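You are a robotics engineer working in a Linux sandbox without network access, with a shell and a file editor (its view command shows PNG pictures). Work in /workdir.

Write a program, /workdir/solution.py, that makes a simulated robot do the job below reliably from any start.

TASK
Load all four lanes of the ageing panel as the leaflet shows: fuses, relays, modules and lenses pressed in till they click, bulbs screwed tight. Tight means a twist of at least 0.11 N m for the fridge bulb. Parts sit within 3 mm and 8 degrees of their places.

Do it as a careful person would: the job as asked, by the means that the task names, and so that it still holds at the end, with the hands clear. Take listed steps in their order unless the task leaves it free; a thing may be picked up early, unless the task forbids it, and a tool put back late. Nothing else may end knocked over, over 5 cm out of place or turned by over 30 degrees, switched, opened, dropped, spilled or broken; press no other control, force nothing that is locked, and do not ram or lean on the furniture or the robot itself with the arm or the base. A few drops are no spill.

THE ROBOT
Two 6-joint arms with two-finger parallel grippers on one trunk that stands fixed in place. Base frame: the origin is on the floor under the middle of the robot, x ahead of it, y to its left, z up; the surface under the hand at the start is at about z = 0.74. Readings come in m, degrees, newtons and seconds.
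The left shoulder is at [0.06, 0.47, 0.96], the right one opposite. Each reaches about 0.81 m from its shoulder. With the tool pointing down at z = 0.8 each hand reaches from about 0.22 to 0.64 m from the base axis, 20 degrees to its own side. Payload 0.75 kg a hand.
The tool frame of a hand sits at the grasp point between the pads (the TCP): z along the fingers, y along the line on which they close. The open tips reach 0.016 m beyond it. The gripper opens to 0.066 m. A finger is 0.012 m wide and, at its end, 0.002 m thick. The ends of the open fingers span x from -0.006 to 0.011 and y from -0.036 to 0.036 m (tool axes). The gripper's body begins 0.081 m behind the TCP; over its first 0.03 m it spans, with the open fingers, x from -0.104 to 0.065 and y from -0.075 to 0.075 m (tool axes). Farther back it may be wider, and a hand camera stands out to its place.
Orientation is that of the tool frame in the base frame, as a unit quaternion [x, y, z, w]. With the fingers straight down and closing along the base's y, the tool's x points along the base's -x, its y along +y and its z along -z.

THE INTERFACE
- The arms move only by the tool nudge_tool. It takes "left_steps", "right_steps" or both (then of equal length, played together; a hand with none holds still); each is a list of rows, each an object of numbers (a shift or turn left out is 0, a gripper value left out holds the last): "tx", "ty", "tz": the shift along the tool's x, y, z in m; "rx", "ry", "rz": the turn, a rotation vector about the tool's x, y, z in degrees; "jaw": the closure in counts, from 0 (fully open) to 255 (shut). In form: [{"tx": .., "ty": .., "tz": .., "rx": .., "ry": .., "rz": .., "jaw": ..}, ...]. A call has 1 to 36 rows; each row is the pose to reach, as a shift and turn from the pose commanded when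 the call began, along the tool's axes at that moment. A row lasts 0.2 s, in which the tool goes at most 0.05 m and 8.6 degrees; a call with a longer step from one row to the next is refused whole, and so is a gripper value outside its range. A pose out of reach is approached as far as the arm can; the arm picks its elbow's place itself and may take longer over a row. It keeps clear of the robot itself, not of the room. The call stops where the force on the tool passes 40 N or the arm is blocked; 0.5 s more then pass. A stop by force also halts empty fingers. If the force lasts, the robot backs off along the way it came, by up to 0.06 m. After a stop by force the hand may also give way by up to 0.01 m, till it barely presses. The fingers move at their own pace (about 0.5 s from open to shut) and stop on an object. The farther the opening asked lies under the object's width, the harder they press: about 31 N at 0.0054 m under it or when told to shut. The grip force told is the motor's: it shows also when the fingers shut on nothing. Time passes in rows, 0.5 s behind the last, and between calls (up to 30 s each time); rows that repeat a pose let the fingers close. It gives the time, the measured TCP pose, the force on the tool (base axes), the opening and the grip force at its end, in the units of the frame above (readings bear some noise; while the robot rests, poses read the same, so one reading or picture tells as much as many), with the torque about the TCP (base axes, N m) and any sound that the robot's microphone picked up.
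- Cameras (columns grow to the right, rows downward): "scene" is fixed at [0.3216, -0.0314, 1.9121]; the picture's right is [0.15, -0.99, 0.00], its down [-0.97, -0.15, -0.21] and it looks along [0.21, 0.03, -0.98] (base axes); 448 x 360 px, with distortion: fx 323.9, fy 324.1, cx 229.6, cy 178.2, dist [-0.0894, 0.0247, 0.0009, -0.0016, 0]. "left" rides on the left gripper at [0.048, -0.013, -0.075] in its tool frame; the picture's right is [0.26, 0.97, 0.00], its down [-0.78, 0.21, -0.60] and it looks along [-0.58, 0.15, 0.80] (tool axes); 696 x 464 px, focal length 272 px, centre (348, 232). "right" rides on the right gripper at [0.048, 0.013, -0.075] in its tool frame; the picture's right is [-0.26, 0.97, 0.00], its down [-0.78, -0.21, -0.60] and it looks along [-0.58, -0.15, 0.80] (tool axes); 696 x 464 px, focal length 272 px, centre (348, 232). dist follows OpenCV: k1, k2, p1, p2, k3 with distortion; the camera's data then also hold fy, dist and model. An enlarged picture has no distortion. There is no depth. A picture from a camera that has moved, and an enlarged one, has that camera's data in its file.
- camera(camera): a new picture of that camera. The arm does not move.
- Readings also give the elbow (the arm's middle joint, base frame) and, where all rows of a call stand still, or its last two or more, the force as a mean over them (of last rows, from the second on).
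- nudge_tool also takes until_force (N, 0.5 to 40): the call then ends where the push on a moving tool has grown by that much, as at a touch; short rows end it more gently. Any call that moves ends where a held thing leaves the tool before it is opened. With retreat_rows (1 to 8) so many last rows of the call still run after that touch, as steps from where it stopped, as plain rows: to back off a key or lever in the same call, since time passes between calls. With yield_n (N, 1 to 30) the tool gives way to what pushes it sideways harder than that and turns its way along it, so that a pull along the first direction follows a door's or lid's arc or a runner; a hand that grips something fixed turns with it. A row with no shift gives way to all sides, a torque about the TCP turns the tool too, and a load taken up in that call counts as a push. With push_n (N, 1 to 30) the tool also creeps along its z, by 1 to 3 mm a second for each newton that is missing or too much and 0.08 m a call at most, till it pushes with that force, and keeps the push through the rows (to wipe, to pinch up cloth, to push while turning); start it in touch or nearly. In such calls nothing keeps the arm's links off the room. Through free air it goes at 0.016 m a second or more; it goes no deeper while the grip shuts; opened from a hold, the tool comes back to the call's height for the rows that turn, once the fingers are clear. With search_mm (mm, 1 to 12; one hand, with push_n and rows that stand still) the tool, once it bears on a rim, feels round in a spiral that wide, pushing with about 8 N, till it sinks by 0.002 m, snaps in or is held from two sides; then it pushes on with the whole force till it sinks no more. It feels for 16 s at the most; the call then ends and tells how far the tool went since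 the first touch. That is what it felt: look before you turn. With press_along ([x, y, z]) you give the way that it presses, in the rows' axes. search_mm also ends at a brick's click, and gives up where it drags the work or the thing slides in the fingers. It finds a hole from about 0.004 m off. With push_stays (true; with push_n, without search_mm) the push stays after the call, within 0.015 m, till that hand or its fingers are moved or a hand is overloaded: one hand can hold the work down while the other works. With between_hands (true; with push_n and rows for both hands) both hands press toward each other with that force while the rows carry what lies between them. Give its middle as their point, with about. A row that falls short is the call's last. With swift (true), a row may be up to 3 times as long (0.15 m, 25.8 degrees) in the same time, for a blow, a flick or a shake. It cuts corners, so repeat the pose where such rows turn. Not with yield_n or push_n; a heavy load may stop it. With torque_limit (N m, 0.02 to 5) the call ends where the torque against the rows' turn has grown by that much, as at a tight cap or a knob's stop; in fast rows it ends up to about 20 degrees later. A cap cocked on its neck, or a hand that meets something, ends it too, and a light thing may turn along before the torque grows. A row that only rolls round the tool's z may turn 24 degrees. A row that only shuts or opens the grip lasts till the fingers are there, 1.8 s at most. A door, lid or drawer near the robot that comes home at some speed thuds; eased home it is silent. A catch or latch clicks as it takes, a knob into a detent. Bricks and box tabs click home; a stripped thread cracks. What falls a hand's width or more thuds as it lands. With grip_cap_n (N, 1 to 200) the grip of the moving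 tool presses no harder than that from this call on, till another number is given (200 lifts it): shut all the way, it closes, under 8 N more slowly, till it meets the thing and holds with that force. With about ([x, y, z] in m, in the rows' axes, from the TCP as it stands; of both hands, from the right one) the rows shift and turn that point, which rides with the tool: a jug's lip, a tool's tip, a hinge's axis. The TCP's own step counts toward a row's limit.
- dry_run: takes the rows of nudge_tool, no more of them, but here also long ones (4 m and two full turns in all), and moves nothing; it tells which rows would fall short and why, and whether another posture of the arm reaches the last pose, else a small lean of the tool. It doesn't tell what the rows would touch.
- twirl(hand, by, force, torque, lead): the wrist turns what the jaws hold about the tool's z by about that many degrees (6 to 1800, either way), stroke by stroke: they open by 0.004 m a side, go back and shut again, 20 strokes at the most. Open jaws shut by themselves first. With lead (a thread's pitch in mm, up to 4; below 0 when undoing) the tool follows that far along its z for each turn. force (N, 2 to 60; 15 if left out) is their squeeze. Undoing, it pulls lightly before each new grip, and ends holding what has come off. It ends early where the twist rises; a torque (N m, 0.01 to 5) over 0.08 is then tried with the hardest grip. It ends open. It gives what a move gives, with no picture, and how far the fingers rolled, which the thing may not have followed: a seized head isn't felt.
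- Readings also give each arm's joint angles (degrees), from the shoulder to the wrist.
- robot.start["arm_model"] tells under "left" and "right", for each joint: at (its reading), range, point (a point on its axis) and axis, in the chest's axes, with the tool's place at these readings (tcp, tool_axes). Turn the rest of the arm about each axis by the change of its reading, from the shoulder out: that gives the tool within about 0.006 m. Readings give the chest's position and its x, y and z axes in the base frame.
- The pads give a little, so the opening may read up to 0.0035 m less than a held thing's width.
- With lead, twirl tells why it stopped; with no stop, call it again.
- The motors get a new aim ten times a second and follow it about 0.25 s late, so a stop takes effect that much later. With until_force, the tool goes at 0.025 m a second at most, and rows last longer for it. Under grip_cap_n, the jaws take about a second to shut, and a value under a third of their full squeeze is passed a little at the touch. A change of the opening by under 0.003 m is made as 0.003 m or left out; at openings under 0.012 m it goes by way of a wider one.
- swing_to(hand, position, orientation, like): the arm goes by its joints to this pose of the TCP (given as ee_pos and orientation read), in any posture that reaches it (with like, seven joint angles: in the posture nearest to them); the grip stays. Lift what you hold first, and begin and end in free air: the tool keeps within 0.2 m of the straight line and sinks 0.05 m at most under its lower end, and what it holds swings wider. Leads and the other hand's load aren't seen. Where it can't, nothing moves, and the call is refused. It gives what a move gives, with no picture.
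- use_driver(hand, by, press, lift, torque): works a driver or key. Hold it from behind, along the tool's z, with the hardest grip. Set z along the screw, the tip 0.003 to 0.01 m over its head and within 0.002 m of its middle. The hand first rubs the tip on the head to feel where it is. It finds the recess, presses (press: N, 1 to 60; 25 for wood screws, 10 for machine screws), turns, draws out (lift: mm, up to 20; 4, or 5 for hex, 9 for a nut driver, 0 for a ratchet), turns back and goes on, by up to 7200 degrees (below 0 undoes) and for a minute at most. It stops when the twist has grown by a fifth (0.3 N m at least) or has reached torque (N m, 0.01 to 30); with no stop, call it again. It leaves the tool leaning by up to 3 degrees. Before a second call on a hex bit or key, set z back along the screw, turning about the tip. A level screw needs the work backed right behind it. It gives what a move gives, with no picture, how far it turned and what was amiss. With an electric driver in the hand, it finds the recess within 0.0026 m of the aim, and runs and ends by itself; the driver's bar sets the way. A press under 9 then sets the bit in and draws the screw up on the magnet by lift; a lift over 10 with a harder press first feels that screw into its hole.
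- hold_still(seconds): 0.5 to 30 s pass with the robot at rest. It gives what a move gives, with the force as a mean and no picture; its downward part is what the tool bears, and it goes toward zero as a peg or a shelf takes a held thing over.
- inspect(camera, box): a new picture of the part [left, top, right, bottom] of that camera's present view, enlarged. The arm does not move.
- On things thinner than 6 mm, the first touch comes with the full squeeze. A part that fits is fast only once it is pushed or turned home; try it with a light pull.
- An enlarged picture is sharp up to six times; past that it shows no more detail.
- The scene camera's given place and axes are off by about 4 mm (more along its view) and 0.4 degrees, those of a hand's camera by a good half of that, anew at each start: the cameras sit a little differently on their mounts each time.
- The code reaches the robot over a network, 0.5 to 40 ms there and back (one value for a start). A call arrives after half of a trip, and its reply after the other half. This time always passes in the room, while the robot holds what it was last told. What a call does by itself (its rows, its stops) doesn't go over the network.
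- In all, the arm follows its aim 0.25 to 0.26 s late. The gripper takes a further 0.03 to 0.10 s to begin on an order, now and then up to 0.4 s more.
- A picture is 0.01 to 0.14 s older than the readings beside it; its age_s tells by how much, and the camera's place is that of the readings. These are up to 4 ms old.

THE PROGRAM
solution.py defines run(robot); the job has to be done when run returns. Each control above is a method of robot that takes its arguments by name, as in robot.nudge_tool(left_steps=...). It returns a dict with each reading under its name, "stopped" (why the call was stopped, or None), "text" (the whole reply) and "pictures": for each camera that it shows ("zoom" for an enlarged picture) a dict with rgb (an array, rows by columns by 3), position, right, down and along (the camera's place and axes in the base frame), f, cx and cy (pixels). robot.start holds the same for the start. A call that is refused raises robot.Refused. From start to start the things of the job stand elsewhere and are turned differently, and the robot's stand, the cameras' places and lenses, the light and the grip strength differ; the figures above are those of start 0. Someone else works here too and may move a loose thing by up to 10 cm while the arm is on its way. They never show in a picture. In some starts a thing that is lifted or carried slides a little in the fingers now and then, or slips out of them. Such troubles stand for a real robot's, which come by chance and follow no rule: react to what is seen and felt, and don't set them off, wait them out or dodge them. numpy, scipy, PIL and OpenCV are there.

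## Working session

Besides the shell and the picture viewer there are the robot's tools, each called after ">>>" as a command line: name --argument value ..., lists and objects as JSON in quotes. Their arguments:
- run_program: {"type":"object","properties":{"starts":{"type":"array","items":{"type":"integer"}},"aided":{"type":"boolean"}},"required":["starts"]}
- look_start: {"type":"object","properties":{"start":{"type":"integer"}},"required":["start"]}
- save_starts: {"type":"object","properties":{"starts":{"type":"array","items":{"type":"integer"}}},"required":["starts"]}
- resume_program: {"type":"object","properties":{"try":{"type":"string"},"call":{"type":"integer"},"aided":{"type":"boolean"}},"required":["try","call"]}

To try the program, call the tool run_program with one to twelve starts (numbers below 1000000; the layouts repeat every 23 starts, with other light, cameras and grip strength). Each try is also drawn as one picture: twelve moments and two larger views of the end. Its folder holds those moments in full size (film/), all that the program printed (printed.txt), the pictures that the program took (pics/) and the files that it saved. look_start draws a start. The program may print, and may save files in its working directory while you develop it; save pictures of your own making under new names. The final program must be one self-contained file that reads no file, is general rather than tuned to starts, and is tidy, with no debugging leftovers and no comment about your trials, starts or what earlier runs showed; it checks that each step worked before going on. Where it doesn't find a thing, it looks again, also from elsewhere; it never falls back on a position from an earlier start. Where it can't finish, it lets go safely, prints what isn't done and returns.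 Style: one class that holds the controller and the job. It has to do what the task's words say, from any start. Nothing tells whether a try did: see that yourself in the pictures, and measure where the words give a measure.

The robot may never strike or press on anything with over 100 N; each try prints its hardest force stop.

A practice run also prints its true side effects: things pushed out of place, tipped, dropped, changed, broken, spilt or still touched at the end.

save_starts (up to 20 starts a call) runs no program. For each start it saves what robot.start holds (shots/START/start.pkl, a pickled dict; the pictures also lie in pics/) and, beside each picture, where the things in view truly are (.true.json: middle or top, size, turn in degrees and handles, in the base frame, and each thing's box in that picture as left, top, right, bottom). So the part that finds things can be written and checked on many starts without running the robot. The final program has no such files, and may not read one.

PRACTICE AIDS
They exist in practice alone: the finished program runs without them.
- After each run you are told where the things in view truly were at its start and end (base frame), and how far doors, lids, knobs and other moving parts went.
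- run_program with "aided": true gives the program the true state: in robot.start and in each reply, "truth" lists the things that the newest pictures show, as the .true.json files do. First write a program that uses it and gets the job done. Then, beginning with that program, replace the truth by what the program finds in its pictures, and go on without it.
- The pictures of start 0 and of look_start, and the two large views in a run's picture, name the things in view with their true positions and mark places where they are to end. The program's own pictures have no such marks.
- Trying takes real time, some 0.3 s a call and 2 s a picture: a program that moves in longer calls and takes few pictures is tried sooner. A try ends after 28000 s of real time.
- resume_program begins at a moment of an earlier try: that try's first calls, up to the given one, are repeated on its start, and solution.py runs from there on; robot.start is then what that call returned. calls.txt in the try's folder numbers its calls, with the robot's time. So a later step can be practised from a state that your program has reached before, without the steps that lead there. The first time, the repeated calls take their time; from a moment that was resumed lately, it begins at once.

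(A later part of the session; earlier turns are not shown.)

```bash
cd /workdir && cat src/e_job.py; cat src/x_dev.py; cat dev/full.py
```

```text
    # ------------------------------------------------------------ finding the parts

    def things(self, but=None):
        """Shapes and poses of the panel, the racks and the parts that aren't in a hand."""
        parts = [(part.kind.shape, part.T) for part in self.parts if part is not but and part is not self.held]
        return [(self.panel_shape, self.panel_pose()), *self.racks, *parts]

    def on_panel(self, point):
        return (np.abs(apply(inv(self.panel_pose()), point)[:2]) < [0.112, 0.16]).all()

    def detect(self, view, centre=None, half=np.inf):
        """The parts that a view shows standing on the table, within so far of a point."""
        fits, fixed = [], [(self.panel_shape, self.panel_pose())]
        for kind in KINDS:
            for uv in patches(view, kind)[:12]:
                p = on_level(view, uv[None], TABLE_Z + 1.3 * kind.rests[0].height)[0]
                inside = centre is None or np.abs(p - centre)[:2].max() < half
                if inside and over_table(p) and not self.on_panel(p) and ((uv > 20) & (uv < view.size - 20)).all():
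                    fits.append(examine(view, kind, uv, [way for way in kind.rests if way.R[2, 2] > 0.9], fixed))
        return [found for found in fits if found and found.share > 0.5 and found.score > 0.9]

    def overviews(self):
        """Batches of fits: from the scene camera, then from one stand of a hand's camera after another."""
        for hand in SIDE:
            self.travel(hand, ASIDE[hand])
            self.parked.add(hand)
        tiles = [np.array([x, y, TABLE_Z]) for x in (0.32, 0.52, 0.72) for y in (-0.6, -0.4, -0.2, 0, 0.2, 0.4)]
        yield [found for p in tiles for found in self.detect(self.look_down_at(p, 0.15), p, 0.115)]
        for hand, stands in LOOKOUTS.items():
            for stand in stands:
                self.travel(hand, stand, JAW_SPAN)
                yield self.detect(self.look(hand))
            self.park(hand)

    def survey(self):
        """Finds the loose parts anew, looking on from elsewhere while some are missing."""
        fixed, fits = [part for part in self.parts if part.socket is not None], []
        for batch in self.overviews():
            fits += batch
            self.parts = list(fixed)
            for found in sorted(fits, key=lambda found: -found.score):
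                known = [part.T for part in self.parts] + [T for kind, T in self.mirages if kind is found.kind]
                wanted = sum(step.count(found.kind) for step in LEAFLET)
                if (sum(part.kind is found.kind for part in self.parts) < wanted
                        and all(np.linalg.norm((T - found.T)[:2, 3]) > 0.02 for T in known)):
                    self.parts.append(Record(kind=found.kind, T=found.T, rack=found.rack, socket=None, home=False))
            if len(self.parts) == sum(map(len, LEAFLET)):
                break
        for part in self.parts:
            if part.rack and all(np.linalg.norm((T - part.T)[:2, 3]) > 0.02 for _, T in self.racks):
                self.racks.append((part.rack, part.T))

    def find_again(self, view, part):
        """Improves a loose part's pose from a hand's camera; false if it isn't there."""
        tilt = 0
        if self.on_panel(part.T[:3, 3]):
            self.sight(view, "panel", in_camera(view, self.things()[1:]))
            tilt = 2
        spread = spread_at(pose(p=part.T[:3, 3]), (4, 4, 1.3), (tilt, tilt, 0 if is_round(part.kind, part.T) else 5))
        found = lay_part(view, part.kind, part.T, spread, self.things(but=part))
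        self.note("find", part, found, part.T)
        if found.share < 0.4 or found.score < 0.7:
            return False
        part.T = found.T
        return True

    def find_held(self, view, hand, slack=1.0):
        """Improves the held part's pose in the tool's frame; looks farther if it seems to have slid."""
        part, at, things = self.held, self.hand_pose(hand), self.things()
        T = at @ part.T
        spread = spread_at(pose(at[:3, :3], T[:3, 3]), (slack, 0.4, slack), (0.8, 2.5 * slack, 0.8))
        found = lay_part(view, part.kind, T, spread, things, gripped=True)
        if found.share < part.kind.usual:
            spread = spread_at(pose(at[:3, :3], T[:3, 3]), (3, 0.4, 3), (0.8, 7, 0.8))
            wider = [lay_part(view, part.kind, exp6(spread[:, [0, 2, 4]] @ mix) @ T, spread, things, gripped=True)
                     for mix in np.vstack([np.zeros(3), 1.5 * np.eye(3), -1.5 * np.eye(3)])]
            best = max(wider, key=lambda other: other.share)
            found = best if best.share > found.share + 0.08 else found
        self.note("held", part, found, T)
        if found.share > 0.35:
            part.T = inv(at) @ found.T
        return found

    # ------------------------------------------------------------ choosing grasps

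    def seat(self, kind, lane):
        return pose(p=kind.seat + [0, LANES[lane] * MM, 0])

    def holds(self, kind, T, heights, wanted=True):
        """For each hand and grasp: what it costs to hold a part at this pose, and the part's best turn for it."""
        costs = np.full((len(SIDE), len(kind.grasps), len(kind.turns)), np.inf)
        for k, turn in enumerate(kind.turns):
            tools = T @ turn @ kind.grasps
            fitting = (np.abs(tools[:, 2, 1]) < 0.13) & (tools[:, 2, 2] < -0.48) & (tools[:, 2, 0] < 0.35)
            for h, g in np.argwhere(fitting & np.broadcast_to(wanted, costs.shape[:2])):
                hand, at, width = list(SIDE)[h], tools[g], kind.widths[g]
                cost = awkwardness(self.joints_for(hand, at))
                if cost < np.inf:
                    cost = max(cost, awkwardness(self.joints_for(hand, shifted(at, 0.03 * UP))))
                if cost < np.inf:
                    room = clearance(heights, hand_points(width, width + GAP), at)
                    lean = np.arcsin(-at[2, 0]) / DEG
                    costs[h, g, k] = (cost + ((lean - 15) / 28) ** 2 + width / 0.03 + max(0, 1 - room / (3 * MM))
                                      if room > 0 else np.inf)
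        return Record(T=T, cost=costs.min(2), turn=costs.argmin(2), socket=None)

    def stations(self, part, lane, heights, tumble):
        """Poses in which a part may be put down to be taken anew, each with its socket if it is one."""
        kind, others = part.kind, [other for other in self.parts if other is not part]
        if kind in (FUSE, BULB):
            taken = [lane] + [other.socket for other in others if other.kind is kind]
            for socket in set(range(len(LANES))) - set(taken):
                yield shifted(self.panel_pose() @ self.seat(kind, socket), kind.perch * UP), socket
        spots = [np.array([x, y, 0]) for x, y in STATIONS]
        around = np.c_[grid(*[np.linspace(-0.045, 0.045, 13)] * 2), np.zeros(169)]
        spots = [p for p in spots if height_at(heights, p + around).max() < TABLE_Z + MM][:3]
        for p in spots:
            for way in kind.rests:
                if way.rack is None and (tumble or way.R[2, 2] > 0.9 and kind is not FUSE):
                    for yaw in np.arange(0, 360, 30):
                        yield pose(rz(yaw * DEG) @ way.R, p + (TABLE_Z + way.height) * UP), None

    def plan(self, part, lane):
        """The first carry of the cheapest way from where a part lies to its seat."""
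        kind, heights = part.kind, relief(self.things(but=part))
        start = self.holds(kind, part.T, heights)
        goal = self.holds(kind, self.panel_pose() @ self.seat(kind, lane), heights)
        goal.socket, goal.rest = lane, 0.0
        stops, best = [goal], (start.cost + goal.cost).min()
        for tumble in (False, True):
            if best < (np.inf if tumble else 2 * REGRASP):
                break
            stops = [goal]
            for T, socket in self.stations(part, lane, heights, tumble):
                stops.append(self.holds(kind, T, heights, tumble | np.isfinite(start.cost) | np.isfinite(goal.cost)))
                stops[-1].socket, stops[-1].rest = socket, np.inf
            costs, rests = np.array([stop.cost for stop in stops]), np.array([stop.rest for stop in stops])
            for _ in range(3 if tumble else 1):
                onward = (costs + rests[:, None, None]).min(0)
                rests[1:] = (costs[1:] + onward).min((1, 2)) + REGRASP
            for stop, rest in zip(stops, rests):
                stop.rest = rest
            best = (start.cost + costs + rests[:, None, None]).min()
        if best == np.inf:
            return None
        stop = min(stops, key=lambda stop: (start.cost + stop.cost).min() + stop.rest)
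        h, g = np.unravel_index((start.cost + stop.cost).argmin(), start.cost.shape)
        return Record(part=part, hand=list(SIDE)[h], grasp=kind.grasps[g], width=kind.widths[g], cost=best,
                      turn=kind.turns[start.turn[h, g]], to=stop.T @ kind.turns[stop.turn[h, g]], socket=stop.socket)

    # ------------------------------------------------------------ handling

    def holding(self, carry):
        return abs(self.opening(carry.hand) - carry.width + 0.001) < 0.004

    def pick(self, carry):
        """Takes a part and lifts it; false if it wasn't there or didn't stay in the fingers."""
        hand, part = carry.hand, carry.part
        self.park_other(hand)
        top = apply(part.T, np.vstack(part.kind.shape.ends))[:, 2].max()
        T = part.T @ carry.turn @ carry.grasp
        self.travel(hand, shifted(T, (top - apply(T, TIP)[2] + 0.016) * UP), min(carry.width + GAP, JAW_SPAN))
        if not self.find_again(self.look(hand), part):
            return False
        T = part.T @ carry.turn @ carry.grasp
        self.move(hand, shifted(T, (self.hand_pose(hand) - T)[2, 3] * UP), shifted(T, 2 * MM * UP), step=0.006)
        self.align(hand, T, TIP, 1.2 * MM, 0.8 * MM)
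        self.set_jaws(hand, 0, grip_cap_n=BULB_GRIP if part.kind is BULB else 200)
        if not self.holding(carry):
            return False
        lying = inv(self.hand_pose(hand)) @ part.T @ carry.turn
        pitch = rotvec(lying[:3, :3] @ carry.grasp[:3, :3])[1]
        part.T = pose(ry(pitch) @ carry.grasp[:3, :3].T, lying[:3, 3] * [1, 0, 1])
        self.held, part.rack, part.socket = part, None, None
        self.find_held(self.look(hand), hand)
        self.rise(hand, 0.028 if part.kind is BULB else 0.015)
        return self.holding(carry)

    def release(self, carry):
        """Lets go and lifts the hand clear."""
        hand, part = carry.hand, self.held
        self.relax(hand)
        part.T, self.held = self.hand_pose(hand) @ part.T, None
        self.set_jaws(hand, min(carry.width + GAP, JAW_SPAN))
        top = apply(part.T, np.vstack(part.kind.shape.ends))[:, 2].max()
        self.rise(hand, top - apply(self.hand_pose(hand), TIP)[2] + 0.015)

    def put_down(self, carry):
        """Sets the held part on the table."""
        hand, part = carry.hand, self.held
        self.travel(hand, shifted(carry.to @ inv(part.T), 0.012 * UP))
        if not self.holding(carry):
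            return False
        self.find_held(self.look(hand), hand, 2)
        over = shifted(carry.to @ inv(part.T), 0.005 * UP)
        self.move(hand, over, step=0.005)
        height = self.poise(hand, carry.to @ inv(part.T), part.T[:3, 3], 4 * MM)
        self.lower(hand, part.T[:3, 3], height + 2 * MM, 1)
        self.release(carry)
        part.T = pose(carry.to[:3, :3], np.r_[part.T[:2, 3], carry.to[2, 3]])
        return self.find_again(self.look(hand), part)

    def measure(self, carry, slack=1.0):
        """From one picture: where the held part sits in the hand, and where its seat lies."""
        hand, part = carry.hand, self.held
        view = self.look(hand)
        others = in_camera(view, self.things()[1:] + [(part.kind.shape, self.hand_pose(hand) @ part.T)])
        found = self.sight(view, "panel", others)
        self.find_held(view, hand, slack)
        panel = view.T @ found.T if found else self.panel_pose()
        seat = panel @ self.seat(part.kind, carry.socket)
        return min((seat @ turn for turn in part.kind.turns), key=lambda T: np.abs(T - carry.to)[:3, :3].sum())

    def land(self, carry, offset):
        """Sets the held part down in its socket with a light push; returns how it lies there, from its seat."""
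        hand, part, kind = carry.hand, self.held, self.held.kind
        seat = self.measure(carry)
        foot, T = apply(part.T, -kind.half[2] * UP), shifted(seat @ inv(part.T), np.r_[offset, kind.rim])
        if kind is BULB:
            self.lower(hand, foot, self.poise(hand, shifted(T, -3 * MM * UP), foot, MM), 0)
            self.move(hand, shifted(T, (kind.perch - kind.rim - MM) * UP), step=0.002)
        else:
            self.lower(hand, foot, self.poise(hand, T, foot, 0.6 * MM) + kind.rim - kind.perch + 0.5 * MM, 1.5)
        seat = self.measure(carry)
        T = self.hand_pose(hand) @ part.T
        off = np.r_[(T - seat)[:3, 3], rotvec(T[:3, :3] @ seat[:3, :3].T)]
        self.note("off", off)
        return off

    def insert(self, carry, press):
        """Brings the held part into its socket; if asked, it also pushes it in, which mostly makes it click."""
        hand, part, kind = carry.hand, self.held, self.held.kind
        seat, blocked = self.panel_pose() @ pose(carry.to[:3, :3], self.seat(kind, carry.socket)[:3, 3]), 0
        self.travel(hand, shifted(seat @ inv(part.T), (kind.rim + 0.014) * UP))
        for attempt in range(14):
            if not self.holding(carry):
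                return False
            if attempt == 0 or self.held_off(carry, seat):
                seat = self.measure(carry, 2)
                self.move(hand, shifted(seat @ inv(part.T), (kind.rim + 0.004) * UP), step=0.005)
            offset = DITHER[blocked % len(DITHER)]
            off = self.land(carry, offset)
            sunk, miss = kind.rim - off[2], np.abs(off[:2] - offset).max()
            if kind is BULB:
                if sunk > 5 * MM:
                    return True
                blocked += 1
            elif not press:
                if miss < 1.6 * MM:
                    return True
            elif sunk > 1.5 * MM or miss < (0.8 if kind is FUSE else 1.1) * MM:
                clicks = self.clicks
                sunk += self.press(hand, part.T[:3, 3], off[2], (12,))
                if self.clicks == clicks and (sunk > 1.3 * MM or kind is FUSE):
                    sunk += self.press(hand, part.T[:3, 3], kind.rim - sunk, IN_GRIP)
                if self.clicks > clicks or sunk > 1.3 * MM and kind is not FUSE:
                    return True
                blocked += 1
            self.relax(hand)
            height = (self.hand_pose(hand) @ part.T - seat)[2, 3]
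            self.lift(hand, part.T[:3, 3], max(kind.rim - height, 0) + 0.004)
        return False

    def held_off(self, carry, seat):
        off = log6(inv(seat) @ self.hand_pose(carry.hand) @ self.held.T)
        return np.abs(off[:2]).max() > 4 * MM or np.abs(off[3:]).max() > 2.5 * DEG

    def press(self, hand, point, depth, forces):
        """Pushes a point on the tool straight down, force by force, till a click is heard; returns how far it sank."""
        q, J = self.read_joints(hand), self.point_jacobian(hand, point)
        down = np.linalg.solve(J.T @ J + 0.01 ** 2 * np.eye(6), -J[2] * depth)
        start, T, clicks = q + FRICTION * np.eye(6)[1], self.hand_pose(hand), self.clicks
        self.drift[hand] *= 0
        for force in forces:
            ramp = np.linspace(force - 8, force, 5)
            aims = [start + down * min(f / 12, 1) - J[2] * f / STIFFNESS for f in ramp]
            stopped = self.drive(hand, aims + aims[-1:])["stopped"]
            self.note("pressed", force, -self.miss_of(hand, T, point))
            if stopped or self.clicks > clicks:
                break
        return self.miss_of(hand, T, point)[2]

    def press_top(self, hand, part, height):
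        """Presses with the fingertips on a part that lies so far over its seat."""
        self.set_jaws(hand, 0.004)
        now, top = self.hand_pose(hand), part.T[:3, 3] + part.kind.half[2] * UP
        corner = min(TIP_CORNERS, key=lambda p: apply(now, p)[2])
        T = shifted(now, top - apply(now, corner))
        self.move(hand, shifted(T, 0.005 * UP), step=0.005)
        self.lower(hand, corner, self.poise(hand, T, corner, 1.2 * MM) + MM, 2)
        self.press(hand, corner, height, (12, 20, 27, 33))
        self.relax(hand)
        self.move(hand, shifted(T, 0.02 * UP), step=0.008)
        self.set_jaws(hand, BULB_OPENING)

    def seated(self, hand, part):
        """Looks how a part that was let go lies in its socket; returns its offset from its seat, if it is seen."""
        view = self.look(hand)
        found = self.sight(view, "panel", in_camera(view, self.things()[1:]))
        seat = (view.T @ found.T if found else self.panel_pose()) @ self.seat(part.kind, part.socket)
        seat = min((seat @ turn for turn in part.kind.turns), key=lambda T: np.abs(T - part.T)[:3, :3].sum())
        spread = spread_at(seat, (0.5, 0.5, 2), (3, 3, 1))
        guesses = [shifted(seat, height * UP) for height in (0, part.kind.perch)]
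        found = max((lay_part(view, part.kind, T, spread, self.things(but=part)) for T in guesses),
                    key=lambda found: found.share)
        self.note("home", part, found, seat)
        if found.share < 0.35:
            return None
        part.T = found.T
        return log6(inv(seat) @ found.T)

    def press_home(self, hand, part, clicked):
        """Sees to it that a part in its socket has clicked and lies in its seat."""
        for attempt in range(4):
            off, clicks = self.seated(hand, part), self.clicks
            if off is None:
                return clicked
            if off[2] < 2.2 * MM and np.linalg.norm(off[3:]) < 6 * DEG and (clicked or attempt > 1 and off[2] < MM):
                return True
            if attempt == 3 or np.abs(off[:2]).max() > 3 * MM:
                return False
            self.press_top(hand, part, max(off[2], 2 * MM))
            clicked |= self.clicks > clicks

    # ------------------------------------------------------------ bulbs

    def stroke(self, part):
        """The hand and lean that turn a bulb farthest at a time, and the yaws that the hand goes through."""
        heights, points = relief(self.things(but=part)), hand_points(2 * BULB.half[1], BULB_OPENING)
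        waist, options = apply(self.panel_pose(), self.seat(BULB, part.socket)[:3, 3]) + BULB_WAIST * UP, []
        for hand in SIDE:
            for lean in range(25, 60, 5):
                arc = []
                for yaw in range(120, -95, -5):
                    T = grasp(waist, yaw, lean, BULB_PAST)
                    cost = awkwardness(self.joints_for(hand, T))
                    arc = arc[-18:] + [(yaw, cost)] if cost < 3.2 and clearance(heights, points, T) > 3 * MM else []
                    if len(arc) > 3:
                        yaws, costs = np.transpose(arc)
                        options.append(Record(worth=len(arc) - costs.mean() - lean / 20, hand=hand, lean=lean, yaws=yaws))
        return max(options, key=lambda option: option.worth, default=None)

    def bulb_height(self, hand, part):
        """Looks how far the bulb between the open fingers stands over its seat."""
        view, things = self.look(hand), self.things(but=part)
        guess, J = self.expected(view, "panel")
        panel = fit(view, self.panel_shape, guess, self.doubt(J), in_camera(view, self.things()[1:]), wide=False)
        if panel.share > 0.4:
            view.T = self.panel_pose() @ inv(panel.T)
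        found = lay_part(view, BULB, part.T, spread_at(part.T, (0.05, 0.05, 1), 0), things, gripped=True, wide=False)
        seat = self.panel_pose() @ self.seat(BULB, part.socket)
        height = np.clip((found.T - seat)[2, 3], -MM, BULB.perch + 2 * MM)
        part.T = shifted(seat, height * UP)
        self.note("bulb", round(height * 1e3, 2), round(found.share, 2), round(panel.share, 2))
        return height

    def twist(self, hand, point):
        """The torque on the tool about the vertical through a point, with the joints' friction in it."""
        lever = self.hand_pose(hand)[:3, 3] - point
        return (self.reading[hand + "_moment"] + np.cross(lever, self.reading[hand + "_force"]))[2]

    def screw(self, part):
        """Turns a bulb in, stroke by stroke, till it sinks no more and the fingers slip on it under the twist."""
        stroke = self.stroke(part)
        if stroke is None:
            return False
        hand, span = stroke.hand, stroke.yaws[0] - stroke.yaws[-1]
        self.note("stroke", hand, stroke.lean, stroke.yaws[[0, -1]])
        self.park_other(hand)

        def at(yaw):
            return grasp(part.T[:3, 3] + BULB_WAIST * UP, yaw, stroke.lean, BULB_PAST)

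        part.T = shifted(self.panel_pose() @ self.seat(BULB, part.socket), BULB.perch * UP)
        self.travel(hand, shifted(at(stroke.yaws[0]), 0.035 * UP), BULB_OPENING)
        self.move(hand, at(stroke.yaws[0]), step=0.008)
        grip, running, tight = BULB_GRIP, [], 0
        for count in range(int(2000 / span)):
            if count:
                self.follow(hand, [at(yaw) for yaw in stroke.yaws[::-1]] + [at(stroke.yaws[0])])
            self.align(hand, at(stroke.yaws[0]), TIP, 1.5 * MM, 2.5 * MM, tries=3)
            height = self.bulb_height(hand, part)
            self.set_jaws(hand, 0, grip_cap_n=grip)
            axis, start = pose(p=part.T[:3, 3]), self.hand_pose(hand)
            way = [shifted(axis @ pose(rz(-turn * DEG)) @ inv(axis) @ start, -(MM + BULB_PITCH * turn / 360) * UP)
                   for turn in stroke.yaws[0] - stroke.yaws]
            self.follow(hand, way + way[-1:])
            twist = self.twist(hand, axis[:3, 3])
            self.note("twist", round(twist, 2), grip, self.miss_of(hand, way[-1], TIP))
            self.set_jaws(hand, BULB_OPENING)
            if height > 1.5 * MM or not running:
                running.append(twist)
            elif twist - np.median(running) > BULB_TWIST:
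                tight += 1
            elif height < 0.3 * MM:
                grip += 2
            if tight == 2:
                break
        self.rise(hand, 0.04)
        return tight == 2

    # ------------------------------------------------------------ the job

    def drop(self, carry):
        """Gives up a carry: opens the hand, lifts it and looks where everything is."""
        if self.held:
            self.release(carry)
        self.set_jaws(carry.hand, min(carry.width + GAP, JAW_SPAN))
        self.rise(carry.hand, 0.04)
        self.survey()

    def install(self, kind, lane):
        """Gets one part into its seat."""
        for _ in range(8):
            loose = [part for part in self.parts if part.kind is kind and not part.home]
            loose.sort(key=lambda part: (part.socket is None, np.linalg.norm(part.T[:2, 3] - STATIONS[0])))
            carry = next(filter(None, (self.plan(part, lane) for part in loose)), None)
            self.note("plan", carry)
            if carry is None:
                return False
            part, clicks = carry.part, self.clicks
            if not self.pick(carry):
                self.note("TROUBLE", "pick")
                self.drop(carry)
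            elif carry.socket is None:
                if not self.put_down(carry):
                    self.note("TROUBLE", "put down")
                    self.drop(carry)
            elif not self.insert(carry, carry.socket == lane):
                self.note("TROUBLE", "insert")
                self.drop(carry)
            else:
                self.release(carry)
                part.socket = carry.socket
                if part.socket == lane:
                    part.home = self.screw(part) if kind is BULB else self.press_home(carry.hand, part, self.clicks > clicks)
                    if part.home:
                        return True
                    self.note("TROUBLE", "home")
                    if kind is BULB:
                        return False
        return False

    def prepare(self):
        for hand in SIDE:
            self.swing(hand, ASIDE[hand])
            self.parked.add(hand)
        self.sight(self.look_down_at(PANEL_GUESS[:3, 3], 0.19), "panel")
        for hand in SIDE:
            self.calibrate(hand)
            self.swing(hand, ASIDE[hand])
        self.survey()

    def load(self):
        self.prepare()
        for step in LEAFLET:
            for lane in reversed(range(len(LANES))):
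                self.note("=====", step[lane].name, lane)
                if not self.install(step[lane], lane):
                    print("Not done:", step[lane].name, "in lane", lane + 1)
        for hand in SIDE:
            self.park(hand)

# ================= development only
import pickle, time, os
np.set_printoptions(precision=3, suppress=True, linewidth=220)
LOGF = None
VIEWS = []
def log(*a):
    global LOGF
    if LOGF is None: LOGF = open('dev.txt', 'w')
    print(*a, file=LOGF, flush=True)
def md(v): return (np.asarray(v) / mm_deg(1, 1)).round(2)
def extra(r):
    skip = ('left', 'right', 'chest', 'time')
    return ' / '.join(l for l in r['text'].split('\n') if not l.startswith(skip) or 'joints allow' not in l and ':' not in l[:24])
class Spy:
    def __init__(s, robot): s.r = robot; s.start = robot.start; s.Refused = robot.Refused; s.n = 0
    def __getattr__(s, name):
        def f(**k):
            r = getattr(s.r, name)(**k); s.n += 1; s.last = r
            if name not in ('camera', 'inspect'):
                h = k.get('hand') or ('left' if 'left_steps' in k else 'right')
                o = {a: (np.round(b, 3).tolist() if isinstance(b, list) else b) for a, b in k.items() if 'steps' not in a and a not in ('hand', 'position', 'orientation', 'like')}
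                log('   #%d' % s.n, name[:2], h[0], len(k.get(h + '_steps', [])), o or '', 't', r['time'], 'p', *(np.array(r[h + '_ee_pos']) * 1e3).round(1), 'F', *np.round(r[h + '_force']).astype(int), 'M', *r[h + '_moment'], 'w', round(r[h + '_grip_width'] * 1e3, 1), r[h + '_grip_force'], extra(r))
            return r
        return f
class Dev(PanelLoader):
    def __init__(s, robot): super().__init__(Spy(robot))
    def look(s, camera, window=None):
        v = super().look(camera, window); v.n = s.robot.n
        VIEWS.append({k: a for k, a in vars(v).items() if k not in ('rgb', 'fingers', 'tones')} | {'opening': s.opening(camera) if camera in SIDE else 0, 'tag': getattr(s, 'tag', ''), 'truth': s.robot.last.get('truth')})
        return v
    def sight(s, view, thing, others=()):
        g = s.expected(view, thing)[0]; f = super().sight(view, thing, others)
        if f: VIEWS[-1].setdefault('fits', []).append(Record(edge=f.edge))
        log('   sight', view.n, thing, None if f is None else ('%.2f %d' % (f.share, f.count), md(log6(f.T @ inv(g)))))
        return f
    def note(s, what, *a):
        if what in ('find', 'held', 'home'):
            p, f, T = a; log('  ', what, p.kind.name, '%.2f %.2f' % (f.share, f.like), md(np.r_[(f.T - T)[:3, 3], rotvec(f.T[:3, :3] @ T[:3, :3].T)]), 'at', (f.T[:3, 3] * 1e3).round(1), [(t['centre'], t['yaw'], t['tilt']) for t in VIEWS[-1]['truth'] or [] if p.kind.name in t['name'] and np.linalg.norm(t['centre'] - f.T[:3, 3]) < 0.022] or '')
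            VIEWS[-1].setdefault('fits', []).append(Record(edge=f.edge))
        elif what == 'plan':
            c = a[0]
            if c is None: return log('PLAN none')
            ang = lambda T: 'yaw %.0f lean %.0f q %s' % (np.arctan2(-T[0, 1], T[1, 1]) / DEG, np.arcsin(-T[2, 0]) / DEG, (s.joints_for(c.hand, T) / DEG).round().astype(int).tolist())
            log('PLAN', c.part.kind.name, c.hand, 'cost %.1f' % c.cost, 'from', c.part.T[:3, 3], ang(c.part.T @ c.turn @ c.grasp), 'to', c.socket, c.to[:3, 3], ang(c.to @ c.grasp))
        else: log('  ', what, *[md(x) if isinstance(x, np.ndarray) and x.shape == (6,) else x for x in a])
    def save(s):
        pickle.dump(dict(views=VIEWS, errors=s.errors, cov=s.covariance, sightings=s.sightings, parts=[dict(vars(p), kind=KINDS.index(p.kind), rack=p.rack is not None) for p in s.parts]), open('state.pkl', 'wb'))
    def begin(s, hands=SIDE):
        for h in SIDE: s.swing(h, ASIDE[h]); s.parked.add(h)
        s.sight(s.look_down_at(PANEL_GUESS[:3, 3], 0.19), 'panel')
        for h in hands:
            s.calibrate(h); s.swing(h, ASIDE[h])
        log('errors', s.errors / SPREAD, 'sd', np.sqrt(np.diag(s.covariance)) / SPREAD); log('panel', log6(s.panel_pose()) * 1e3)
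    def lag(s, h):
        q = s.read_joints(h); return ((q - ik(h, s.aim[h]) - sag(h, q)) / DEG).round(2)
    def truth(s, name):
        return [t for t in s.robot.start['truth'] if t['name'] == name]

def run(robot):
    d=Dev(robot)
    try: go(d)
    finally: d.save()
def go(d):
    d.load()
```

```bash
cd /workdir && cat dev/brief.py dev/rv.py dev/ov.py dev/t16.py dev/embed.py dev/sum.sh; ls runs | tail -12; nproc; free -g
```

```text
import sys,re,glob
def find(run):
    a=str(run).split(':'); return sorted(glob.glob('/workdir/runs/%03d_*%s'%(int(a[0]),'start'+a[1] if len(a)>1 else '')))[-1]
def nums(s): return [float(x) for x in re.findall(r'-?\d+\.?\d*(?:e-?\d+)?',s)]
line='';n=0;out=[]
for l in open(find(sys.argv[1])+'/dev.txt'):
    l=re.sub(r' +',' ',l.strip()); w=l.split(' ')[0]
    v=nums(l.split('[',1)[1].split(']')[0]) if '[' in l and w in('off','pressed','home','find','held','twist') else None
    if l.startswith('#'):
        n=int(w[1:])
        for k,t in (('snap','SNAP'),('thud','THUD'),('pop','POP'),('left the tool','SLIP'),('passed its limit','FSTOP'),('leant','LEANT'),('crack','CRACK'),('out of reach','REACH')):
            if k in l.split(' w ')[-1]: line+=' '+t
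    elif w=='=====': out.append(line); line='== '+l[6:]
    elif w=='PLAN':
        m=re.findall(r'yaw (-?\d+) lean (-?\d+)',l); h=re.search(r'(left|right) cost (\S+)',l); to=re.search(r' to (\w+)',l)
        out.append(line); line='  #%d '%n+('none' if not h else '%s c%s %s/%s>%s %s/%s:'%(h.group(1)[0],h.group(2),*m[0],to.group(1),*m[1]))
    elif w=='find':
        sh=re.search(r'(-?\d\.\d\d) (-?\d\.\d\d)',l).groups(); line+=' f(%s,%s)'%sh
    elif w=='held':
        sh=float(re.search(r'(-?\d\.\d\d) ',l).group(1))
        if sh<0.45 or max(map(abs,v[:3]))>2.5 or max(map(abs,v[3:]))>4: line+=' h(%.2f|%.0f,%.0f,%.0f|%.0f,%.0f,%.0f)'%(sh,*v)
    elif w=='off': line+=' [%.1f %.1f %.1f]'%tuple(v[:3])
    elif w=='pressed': line+=' p%s:%.1f'%(l.split()[1],-v[2])
    elif w=='home': line+=' H(%s|%.1f %.1f %.1f|%.0f %.0f %.0f)'%(re.search(r'(\d\.\d\d) ',l).group(1),*v)
    elif w=='bulb': line+=' z'+l.split()[1]
    elif w=='twist': line+='/'+l.split()[1]
    elif w in('TROUBLE','stroke','NOTE'): line+=' '+l
out.append(line)
a=int(sys.argv[2]) if len(sys.argv)>2 else 0; b=int(sys.argv[3]) if len(sys.argv)>3 else 999
print('\n'.join(o[:int(sys.argv[4]) if len(sys.argv)>4 else 330] for o in out[1:][a:b]))
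import sys,glob,os; sys.path.insert(0,os.path.dirname(__file__))
from lib import *
from mont import mont
def find(run):
    if os.path.isdir(str(run)): return run
    if run in('last',None): return sorted(glob.glob('/workdir/runs/*'))[-1]
    a=str(run).split(':'); return sorted(glob.glob('/workdir/runs/%03d_*%s'%(int(a[0]),'start'+a[1] if len(a)>1 else '')))[-1]
class Fake:
    def __init__(s): s.start=pickle.load(open('/workdir/shots/0/start.pkl','rb'))
def load(run):
    R=find(run); S=pickle.load(open(R+'/state.pkl','rb')); fs=sorted(glob.glob(R+'/pics/*.png'),key=lambda f:int(os.path.basename(f).split('_')[0])); fs=fs[len(fs)-len(S["views"]):]
    d=PanelLoader(Fake()); d.errors=S['errors']; d.covariance=S['cov']; d.sightings=S['sightings']; d.V={}; d.S=S
    for v,f in zip(S['views'],fs): v=Record(**v); v.file=f; d.V[v.n]=v
    return d
def get(d,n,final=True):
    v=Record(**vars(d.V[n])); v.rgb=cv2.imread(v.file)[...,::-1].astype(np.float32)
    v.fingers=[(finger_model(v.opening),inv(d.mount(v.camera)))] if v.camera in SIDE else []
    if final: v.T=d.camera_pose(v)[0]
    v.tones=balance(v)
    return v
def draw(view,res,scale=1):
    im=np.clip(view.rgb[...,::-1],0,255).astype(np.uint8).copy()
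    if scale!=1: im=cv2.resize(im,None,fx=scale,fy=scale,interpolation=cv2.INTER_CUBIC)
    for r in res:
        uv=(r.edge.uv+0.5)*scale-0.5
        for p,h in zip(uv,getattr(r.edge,'hit',np.zeros(len(uv)))):
            cv2.circle(im,(int(p[0]*16),int(p[1]*16)),14,(255,255,0) if h else (255,0,255),-1,cv2.LINE_AA,4)
    return im
if __name__=='__main__':
    # rv.py run cols scale [crop] n n n
    d=load(sys.argv[1]); a=sys.argv[4:]; crop=a and a[0]=='c'; a=a[1:] if crop else a; ims=[]; ns=[]
    for n in map(int,a):
        n=min(d.V,key=lambda k:abs(k-n-0.1)); im=cv2.imread(d.V[n].file); ns.append(n)
        if crop and d.V[n].camera in SIDE: im=im[40:340,148:548]
        ims.append(im)
    mont(ims,int(sys.argv[2]),'/workdir/v/a.png',float(sys.argv[3]),ns)
import sys; sys.path.insert(0,'/workdir/dev')
from rv import *
# ov.py run cols scale crop(x0,y0,x1,y1) calls: pictures with the fitted outlines
d=load(sys.argv[1]); cols=int(sys.argv[2]); sc=float(sys.argv[3]); c=[int(v) for v in sys.argv[4].split(',')]; ims=[]; ns=[]
for n in map(int,sys.argv[5:]):
    n=min(d.V,key=lambda k:abs(k-n-0.1)); v=get(d,n); im=draw(v,getattr(v,'fits',[])[-1:],sc); ns.append(n)
    ims.append(im[int(c[1]*sc):int(c[3]*sc),int(c[0]*sc):int(c[2]*sc)])
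mont(ims,cols,'/workdir/v/a.png',1,ns)
import re,sys,numpy as np
seats=np.array([5.4,-64.9,-135.1,-205.4])
for s in range(4):
    rows=[];held=None;hand=''
    for l in open('runs/035_start%d/dev.txt'%s):
        l=re.sub(r' +',' ',l.strip())
        if l.startswith('PLAN'):
            if rows:
                r=np.array(rows); print(s,hand,len(r),'est-true y %.2f sd %.2f'%((r[:,0]-r[:,1]).mean(),(r[:,0]-r[:,1]).std()),'z est %.2f true %.2f'%(r[:,2].mean(),r[:,3].mean()),'lane',int(r[0,4]))
            rows=[]; hand=l.split()[2]+' '+re.findall(r'lean (-?\d+)',l+' lean 0')[0] if 'fuse' in l else ''
        if l.startswith('held fuse'):
            m=re.findall(r'\(\[([^\]]*)\]',l); held=[float(x) for x in m[0].split(',')] if len(m)==1 else None
        if l.startswith('off') and hand and held:
            v=[float(x) for x in l[5:-1].split()]; k=np.abs(held[1]*1e3-seats).argmin()
            if v[2]<7: rows.append((v[1],held[1]*1e3-seats[k],v[2],held[2]*1e3-775.2,k))
import sys,base64,zlib; sys.path.insert(0,'/workdir/dev')
from rv import *
S=pickle.load(open(find(sys.argv[1])+'/state.pkl','rb')); S['views']=[]
print('import base64,zlib\nOLD=pickle.loads(zlib.decompress(base64.b64decode(%r)))'%base64.b64encode(zlib.compress(pickle.dumps(S))))
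print('''def restore(d):
    d.errors=OLD['errors']; d.covariance=OLD['cov']; d.sightings=OLD['sightings']
    for p in OLD.get('parts',[]):
        p=Record(**p); p.kind=KINDS[p.kind]; p.rack=p.kind.rests[0].rack if p.rack else None; d.parts.append(p)
        if p.rack: d.racks.append((p.rack,p.T))
        if p.T[2,3]<0.3: d.held=p
''')
#!/bin/sh
# condensed log of a run directory (default: the last)
R=${1:-$(ls -d /workdir/runs/* | tail -1)}
python3 - $R <<'P'
import sys,re
al=[];n=''
for l in open(sys.argv[1]+'/dev.txt').read().split('=====',1)[-1].split('\n'):
    l=re.sub(r' +',' ',l.strip()).replace('[ ','[')
    if l.startswith('#'):
        n=l.split()[0]
        m=re.search(r' w [\d.]+ [\d.]+ (.+)',l)
        if m: print(n,re.search(r't [\d.]+',l).group(),re.search(r'F [-\d ]+',l).group(),m.group(1).replace('; the commanded pose is now the measured one','').replace('tool went since the first touch','went')[:170])
        continue
    if l.startswith('al '): al.append(l[3:]); continue
    if al: print(n,'al',len(al)-1,al[0].split(']')[0][:20],'->',al[-1]); al=[]
    if l.startswith('sight') and 'None' not in l or l.startswith('held') and float(re.search(r'\d\.\d\d',l).group())>0.55 and max(abs(float(x)) for x in re.search(r'\[([^\]]*)\]',l).group(1).split())<1: continue
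    print(n,re.sub(r' q \[[^\]]*\]','',l)[:170])
P
027_start0
028_start0
029_start0
030_start0
031_start0
032_start0
033_start0
034_start0
035_start0
035_start1
035_start2
035_start3
2
               total        used        free      shared  buff/cache   available
Mem:               3           0           3           0           0           3
Swap:              0           0           0
```

View /workdir/start0/pics/000_scene.png

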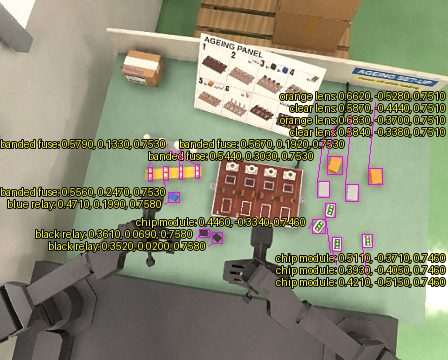

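```bash
cd /workdir && python3 dev/brief.py 35:1 0 48 260
```

```text
== fuse 3
  #27 l c13.7 11/40>0 -91/40: f(0.76,0.42) [0.1 -0.2 6.3]
  #65 r c3.5 89/35>3 89/35: f(0.73,0.31) [0.2 0.4 5.3] SNAP p12:6.0 H(0.78|0.1 -0.6 -0.1|0 0 0)
== fuse 2
  #85 l c13.7 11/40>0 -91/40: f(0.80,0.39) [0.1 -0.0 6.4]
  #106 r c3.5 88/35>2 89/35: f(0.70,0.28) h(0.58|1,3,-1|1,-0,0) h(0.60|-1,-3,1|-1,0,-0) [-0.1 0.5 6.3] SNAP p12:6.3 H(0.75|-0.0 -0.4 0.4|0 -0 0)
== fuse 1
  #127 l c13.7 11/40>0 -91/40: f(0.76,0.39) [0.1 -1.1 6.2]
  #145 r c3.4 88/35>1 89/35: f(0.69,0.28) h(0.65|1,3,-1|1,-0,-0) [-0.1 0.3 6.7] SNAP p12:6.8 H(0.73|-0.1 -0.3 0.3|0 -1 0)
== fuse 0
  #170 l c4.5 11/35>0 -91/35: f(0.77,0.40) [-0.0 -0.7 6.5] SNAP p12:6.4 H(0.79|0.0 0.3 0.1|-1 -1 -0)
== blue relay 3
  #195 l c8.9 -72/15>None -90/15: f(0.65,0.58) f(0.78,0.65)
  #210 r c1.5 91/15>3 89/15: f(0.85,0.63) [-1.1 -0.6 8.4] p12:5.0 SNAP p20:4.2 H(0.96|-0.7 -0.4 0.6|-1 2 1)
== black relay 2
  #231 r c2.0 91/25>2 89/25: f(0.64,0.59) [0.8 0.5 6.2] p12:3.7 SNAP p20:3.5 H(0.69|-0.5 -0.5 1.1|-3 4 0)
== black relay 1
  #252 l c10.6 -71/15>None -90/15: f(0.62,0.63) f(0.72,0.79)
  #271 r c3.1 -0/35>1 -1/35: f(0.73,0.53) [1.0 0.1 6.8] p12:3.7 SNAP p20:3.8 H(0.82|0.7 0.3 -0.2|3 0 1)
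== blue relay 0
  #293 l c10.8 -4/50>0 -1/50: f(0.89,0.42) [-0.4 -0.4 9.1] p12:0.6 h(0.66|1,0,-1|-0,6,-0) h(0.55|-1,0,1|-1,-6,-0) [-1.4 0.6 9.7] p12:0.8 h(0.59|-0,-0,-0|1,4,-1) [1.4 0.2 7.4] p12:3.7 p20:2.0 H(0.94|1.1 1.2 1.5|-3 0 1) SNAP p12:1.2 H(0.91|1.2 1.4 0.7|-3 -1 1)
== module 3
  #351 r c2.1 36/5>3 -1/5: f(0.98,0.41) [-0.3 -0.2 1.6] SNAP p12:1.5 H(0.96|0.0 -0.2 0.6|-0 -0 -0)
== module 2
  #375 r c2.0 -3/10>2 -1/10: f(0.98,0.47) [-0.5 -0.3 1.9] SNAP p12:1.6 H(0.98|-0.5 -0.1 1.3|-1 0 0)
== module 1
  #394 r c2.7 -5/5>1 -1/5: f(0.98,0.27) [-0.4 -0.3 1.7] p12:0.5 SNAP p20:1.1 H(0.96|-0.2 -0.1 1.1|-0 0 0)
== module 0
  #415 r c4.2 34/25>0 -1/25: f(0.96,0.60) [-0.7 -0.2 2.1] p12:0.9 SNAP p20:1.1 H(0.93|-0.3 0.1 0.9|-0 -0 -0)
== orange lens 3
  #439 r c2.4 19/15>3 -1/15: f(0.96,0.39) [0.3 0.7 5.6] p12:0.7 [-0.5 -0.2 2.0] p12:0.8 SNAP p20:1.3 H(0.99|-0.2 -0.0 0.7|-0 0 -1)
== clear lens 2
  #471 r c2.4 -9/15>2 -1/15: f(1.00,0.71) h(0.99|1,-0,3|-0,1,-0) [-0.6 -0.4 1.6] p12:2.0 p20:0.3 H(0.99|-0.6 -0.4 0.4|0 0 -0) FSTOP p12:-0.2 H(1.00|-0.1 -0.1 0.4|-0 0 -0) p12:5.9 p20:6.3 p27:6.4 p33:6.4 H(1.00|0.1 0.0 0.4|-0 -1 1)
== orange lens 1
  #515 r c3.1 -7/30>1 -1/30: f(1.00,0.60) [1.3 2.6 11.3] [0.8 2.0 10.9] [1.4 1.0 10.0] [2.6 2.2 12.4] [1.8 2.3 10.3] [0.1 0.8 9.0] p12:4.0 [0.2 1.5 11.0] [0.0 1.0 9.1] p12:4.3 [2.1 1.2 11.9] [1.4 1.4 10.0] [2.5 1.2 11.8] [2.1 2.1 10.9] [2.8 1.4 9.8] [1.6 1.8 9
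  #694 none
== clear lens 0
  #694 r c3.6 -32/30>0 -1/30: f(1.00,0.78) [4.1 1.7 13.1] [0.3 3.8 13.7] [2.4 1.9 12.1] [1.9 3.4 13.6] [1.4 3.1 13.3] [2.3 2.0 13.6] [1.3 1.3 11.1] [1.1 2.3 10.6] [0.9 1.6 10.6] [3.0 3.1 13.4] [2.3 2.1 11.8] [1.7 2.2 11.4] [2.1 2.4 12.0] [0.8 2.4 10.9] TROUBLE
  #897 l c4.4 -85/30>0 -91/30: f(1.00,0.45) [3.0 -1.2 14.4] [2.2 -2.0 14.3] [2.8 -1.4 14.1] [2.1 -1.9 14.2] [2.5 -1.8 13.9] [2.1 -1.9 13.9] [2.2 -1.7 13.8] [2.3 -2.1 13.8] [2.7 -2.5 13.8] [3.0 -1.1 13.7] [2.1 -1.6 13.8] [3.0 -1.6 13.7] [3.3 -2.5 13.8] [3.2 -1.
  #1039 none
== bulb 3
  #1039 l c18.3 -15/50>0 -46/50: f(0.69,-0.28) TROUBLE pick
  #1077 l c18.3 -15/50>0 -46/50: f(0.68,-0.30) TROUBLE pick
  #1115 l c18.3 -15/50>0 -46/50: f(0.70,-0.27) TROUBLE pick
  #1153 l c18.3 -15/50>0 -46/50: f(0.68,-0.30) TROUBLE pick
  #1191 l c18.3 -15/50>0 -46/50: f(0.69,-0.29) TROUBLE pick
  #1229 l c18.3 -15/50>0 -46/50: f(0.64,-0.31) TROUBLE pick
  #1267 l c18.3 -15/50>0 -46/50: f(0.71,-0.29) TROUBLE pick
```

```bash
cd /workdir && grep -n "passed its limit" runs/035_start1/dev.txt | head -5 | cut -c1-400; grep -n "#49[5-9] \|#50[0-9] \|#51[0-2] " runs/035_start1/dev.txt | cut -c1-220; sed -n '497,504p' runs/035_start1/calls.txt | cut -c1-300
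```

```text
780:   #500 nu r 6  t 738.4 p 469.6 -131.2 806.8 F 2 2 2 M -0.18 0.09 -0.01 w 5.0 0.1 stops so far: 1, the hardest at 40 N / stopped in row 3 (right hand): the force on the tool passed its limit at 40 N (the readings are from after the stop); the commanded pose is now the measured one
773:   #495 nu r 5  t 733.1 p 466.4 -130.3 820.6 F 2 2 -4 M 0.1 -0.15 0.04 w 47.5 0.2 
776:   #497 nu r 1  t 734.8 p 466.3 -130.6 821.1 F 0 -1 -5 M 0.12 -0.15 0.05 w 5.0 0.2 
777:   #498 nu r 3  t 735.9 p 470.2 -131.0 811.6 F -6 -6 2 M -0.14 0.07 0.0 w 5.0 0.1 
779:   #499 nu r 5  t 737.4 p 469.4 -131.7 806.6 F -5 -5 5 M 0.07 -0.07 0.06 w 5.0 0.1 
780:   #500 nu r 6  t 738.4 p 469.6 -131.2 806.8 F 2 2 2 M -0.18 0.09 -0.01 w 5.0 0.1 stops so far: 1, the hardest at 40 N / stopped in row 3 (right hand): the force on the tool passed its limit at 40 N (the readings are
782:   #501 nu r 2  t 739.3 p 469.8 -130.9 807.2 F 2 2 -4 M -0.11 0.05 0.0 w 5.0 0.1 stops so far: 1, the hardest at 40 N
783:   #502 nu r 4  t 740.6 p 472.8 -127.7 837.0 F 1 1 -5 M 0.09 -0.13 0.03 w 5.0 0.1 stops so far: 1, the hardest at 40 N
784:   #503 nu r 1  t 741.6 p 473.3 -127.1 838.5 F 3 4 -3 M -0.11 0.1 -0.01 w 40.1 0.1 stops so far: 1, the hardest at 40 N
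787:   #505 nu r 1  t 743.3 p 473.3 -126.7 839.1 F 2 1 -4 M 0.07 -0.13 0.04 w 4.1 0.0 stops so far: 1, the hardest at 40 N
788:   #506 nu r 7  t 745.2 p 474.9 -128.4 823.1 F 1 0 3 M -0.07 0.15 -0.07 w 4.1 0.0 stops so far: 1, the hardest at 40 N
790:   #507 nu r 2  t 746.1 p 474.4 -128.8 823.2 F -2 -2 -2 M 0.07 -0.11 0.04 w 4.1 0.0 stops so far: 1, the hardest at 40 N
792:   #508 nu r 5  t 747.7 p 473.3 -129.7 813.1 F -5 -5 1 M 0.06 -0.14 0.02 w 4.1 0.1 stops so far: 1, the hardest at 40 N
793:   #509 nu r 6  t 749.4 p 470.9 -129.5 807.1 F 2 1 4 M -0.1 0.08 -0.01 w 4.1 0.1 stops so far: 1, the hardest at 40 N
795:   #510 nu r 6  t 751.1 p 471.0 -129.6 806.7 F 1 0 13 M -0.04 -0.02 0.02 w 4.1 0.0 stops so far: 1, the hardest at 40 N
797:   #511 nu r 6  t 752.9 p 471.0 -129.6 806.6 F 2 2 20 M 0.0 -0.03 0.07 w 4.1 0.1 stops so far: 1, the hardest at 40 N
799:   #512 nu r 6  t 754.6 p 471.0 -129.4 806.6 F 4 3 25 M -0.17 0.2 -0.01 w 4.0 0.1 stops so far: 1, the hardest at 40 N
497 734.8 s nudge_tool
498 735.9 s nudge_tool
499 737.4 s nudge_tool
500 738.4 s nudge_tool
501 739.3 s nudge_tool
502 740.6 s nudge_tool
503 741.6 s nudge_tool
504 741.6 s camera
```

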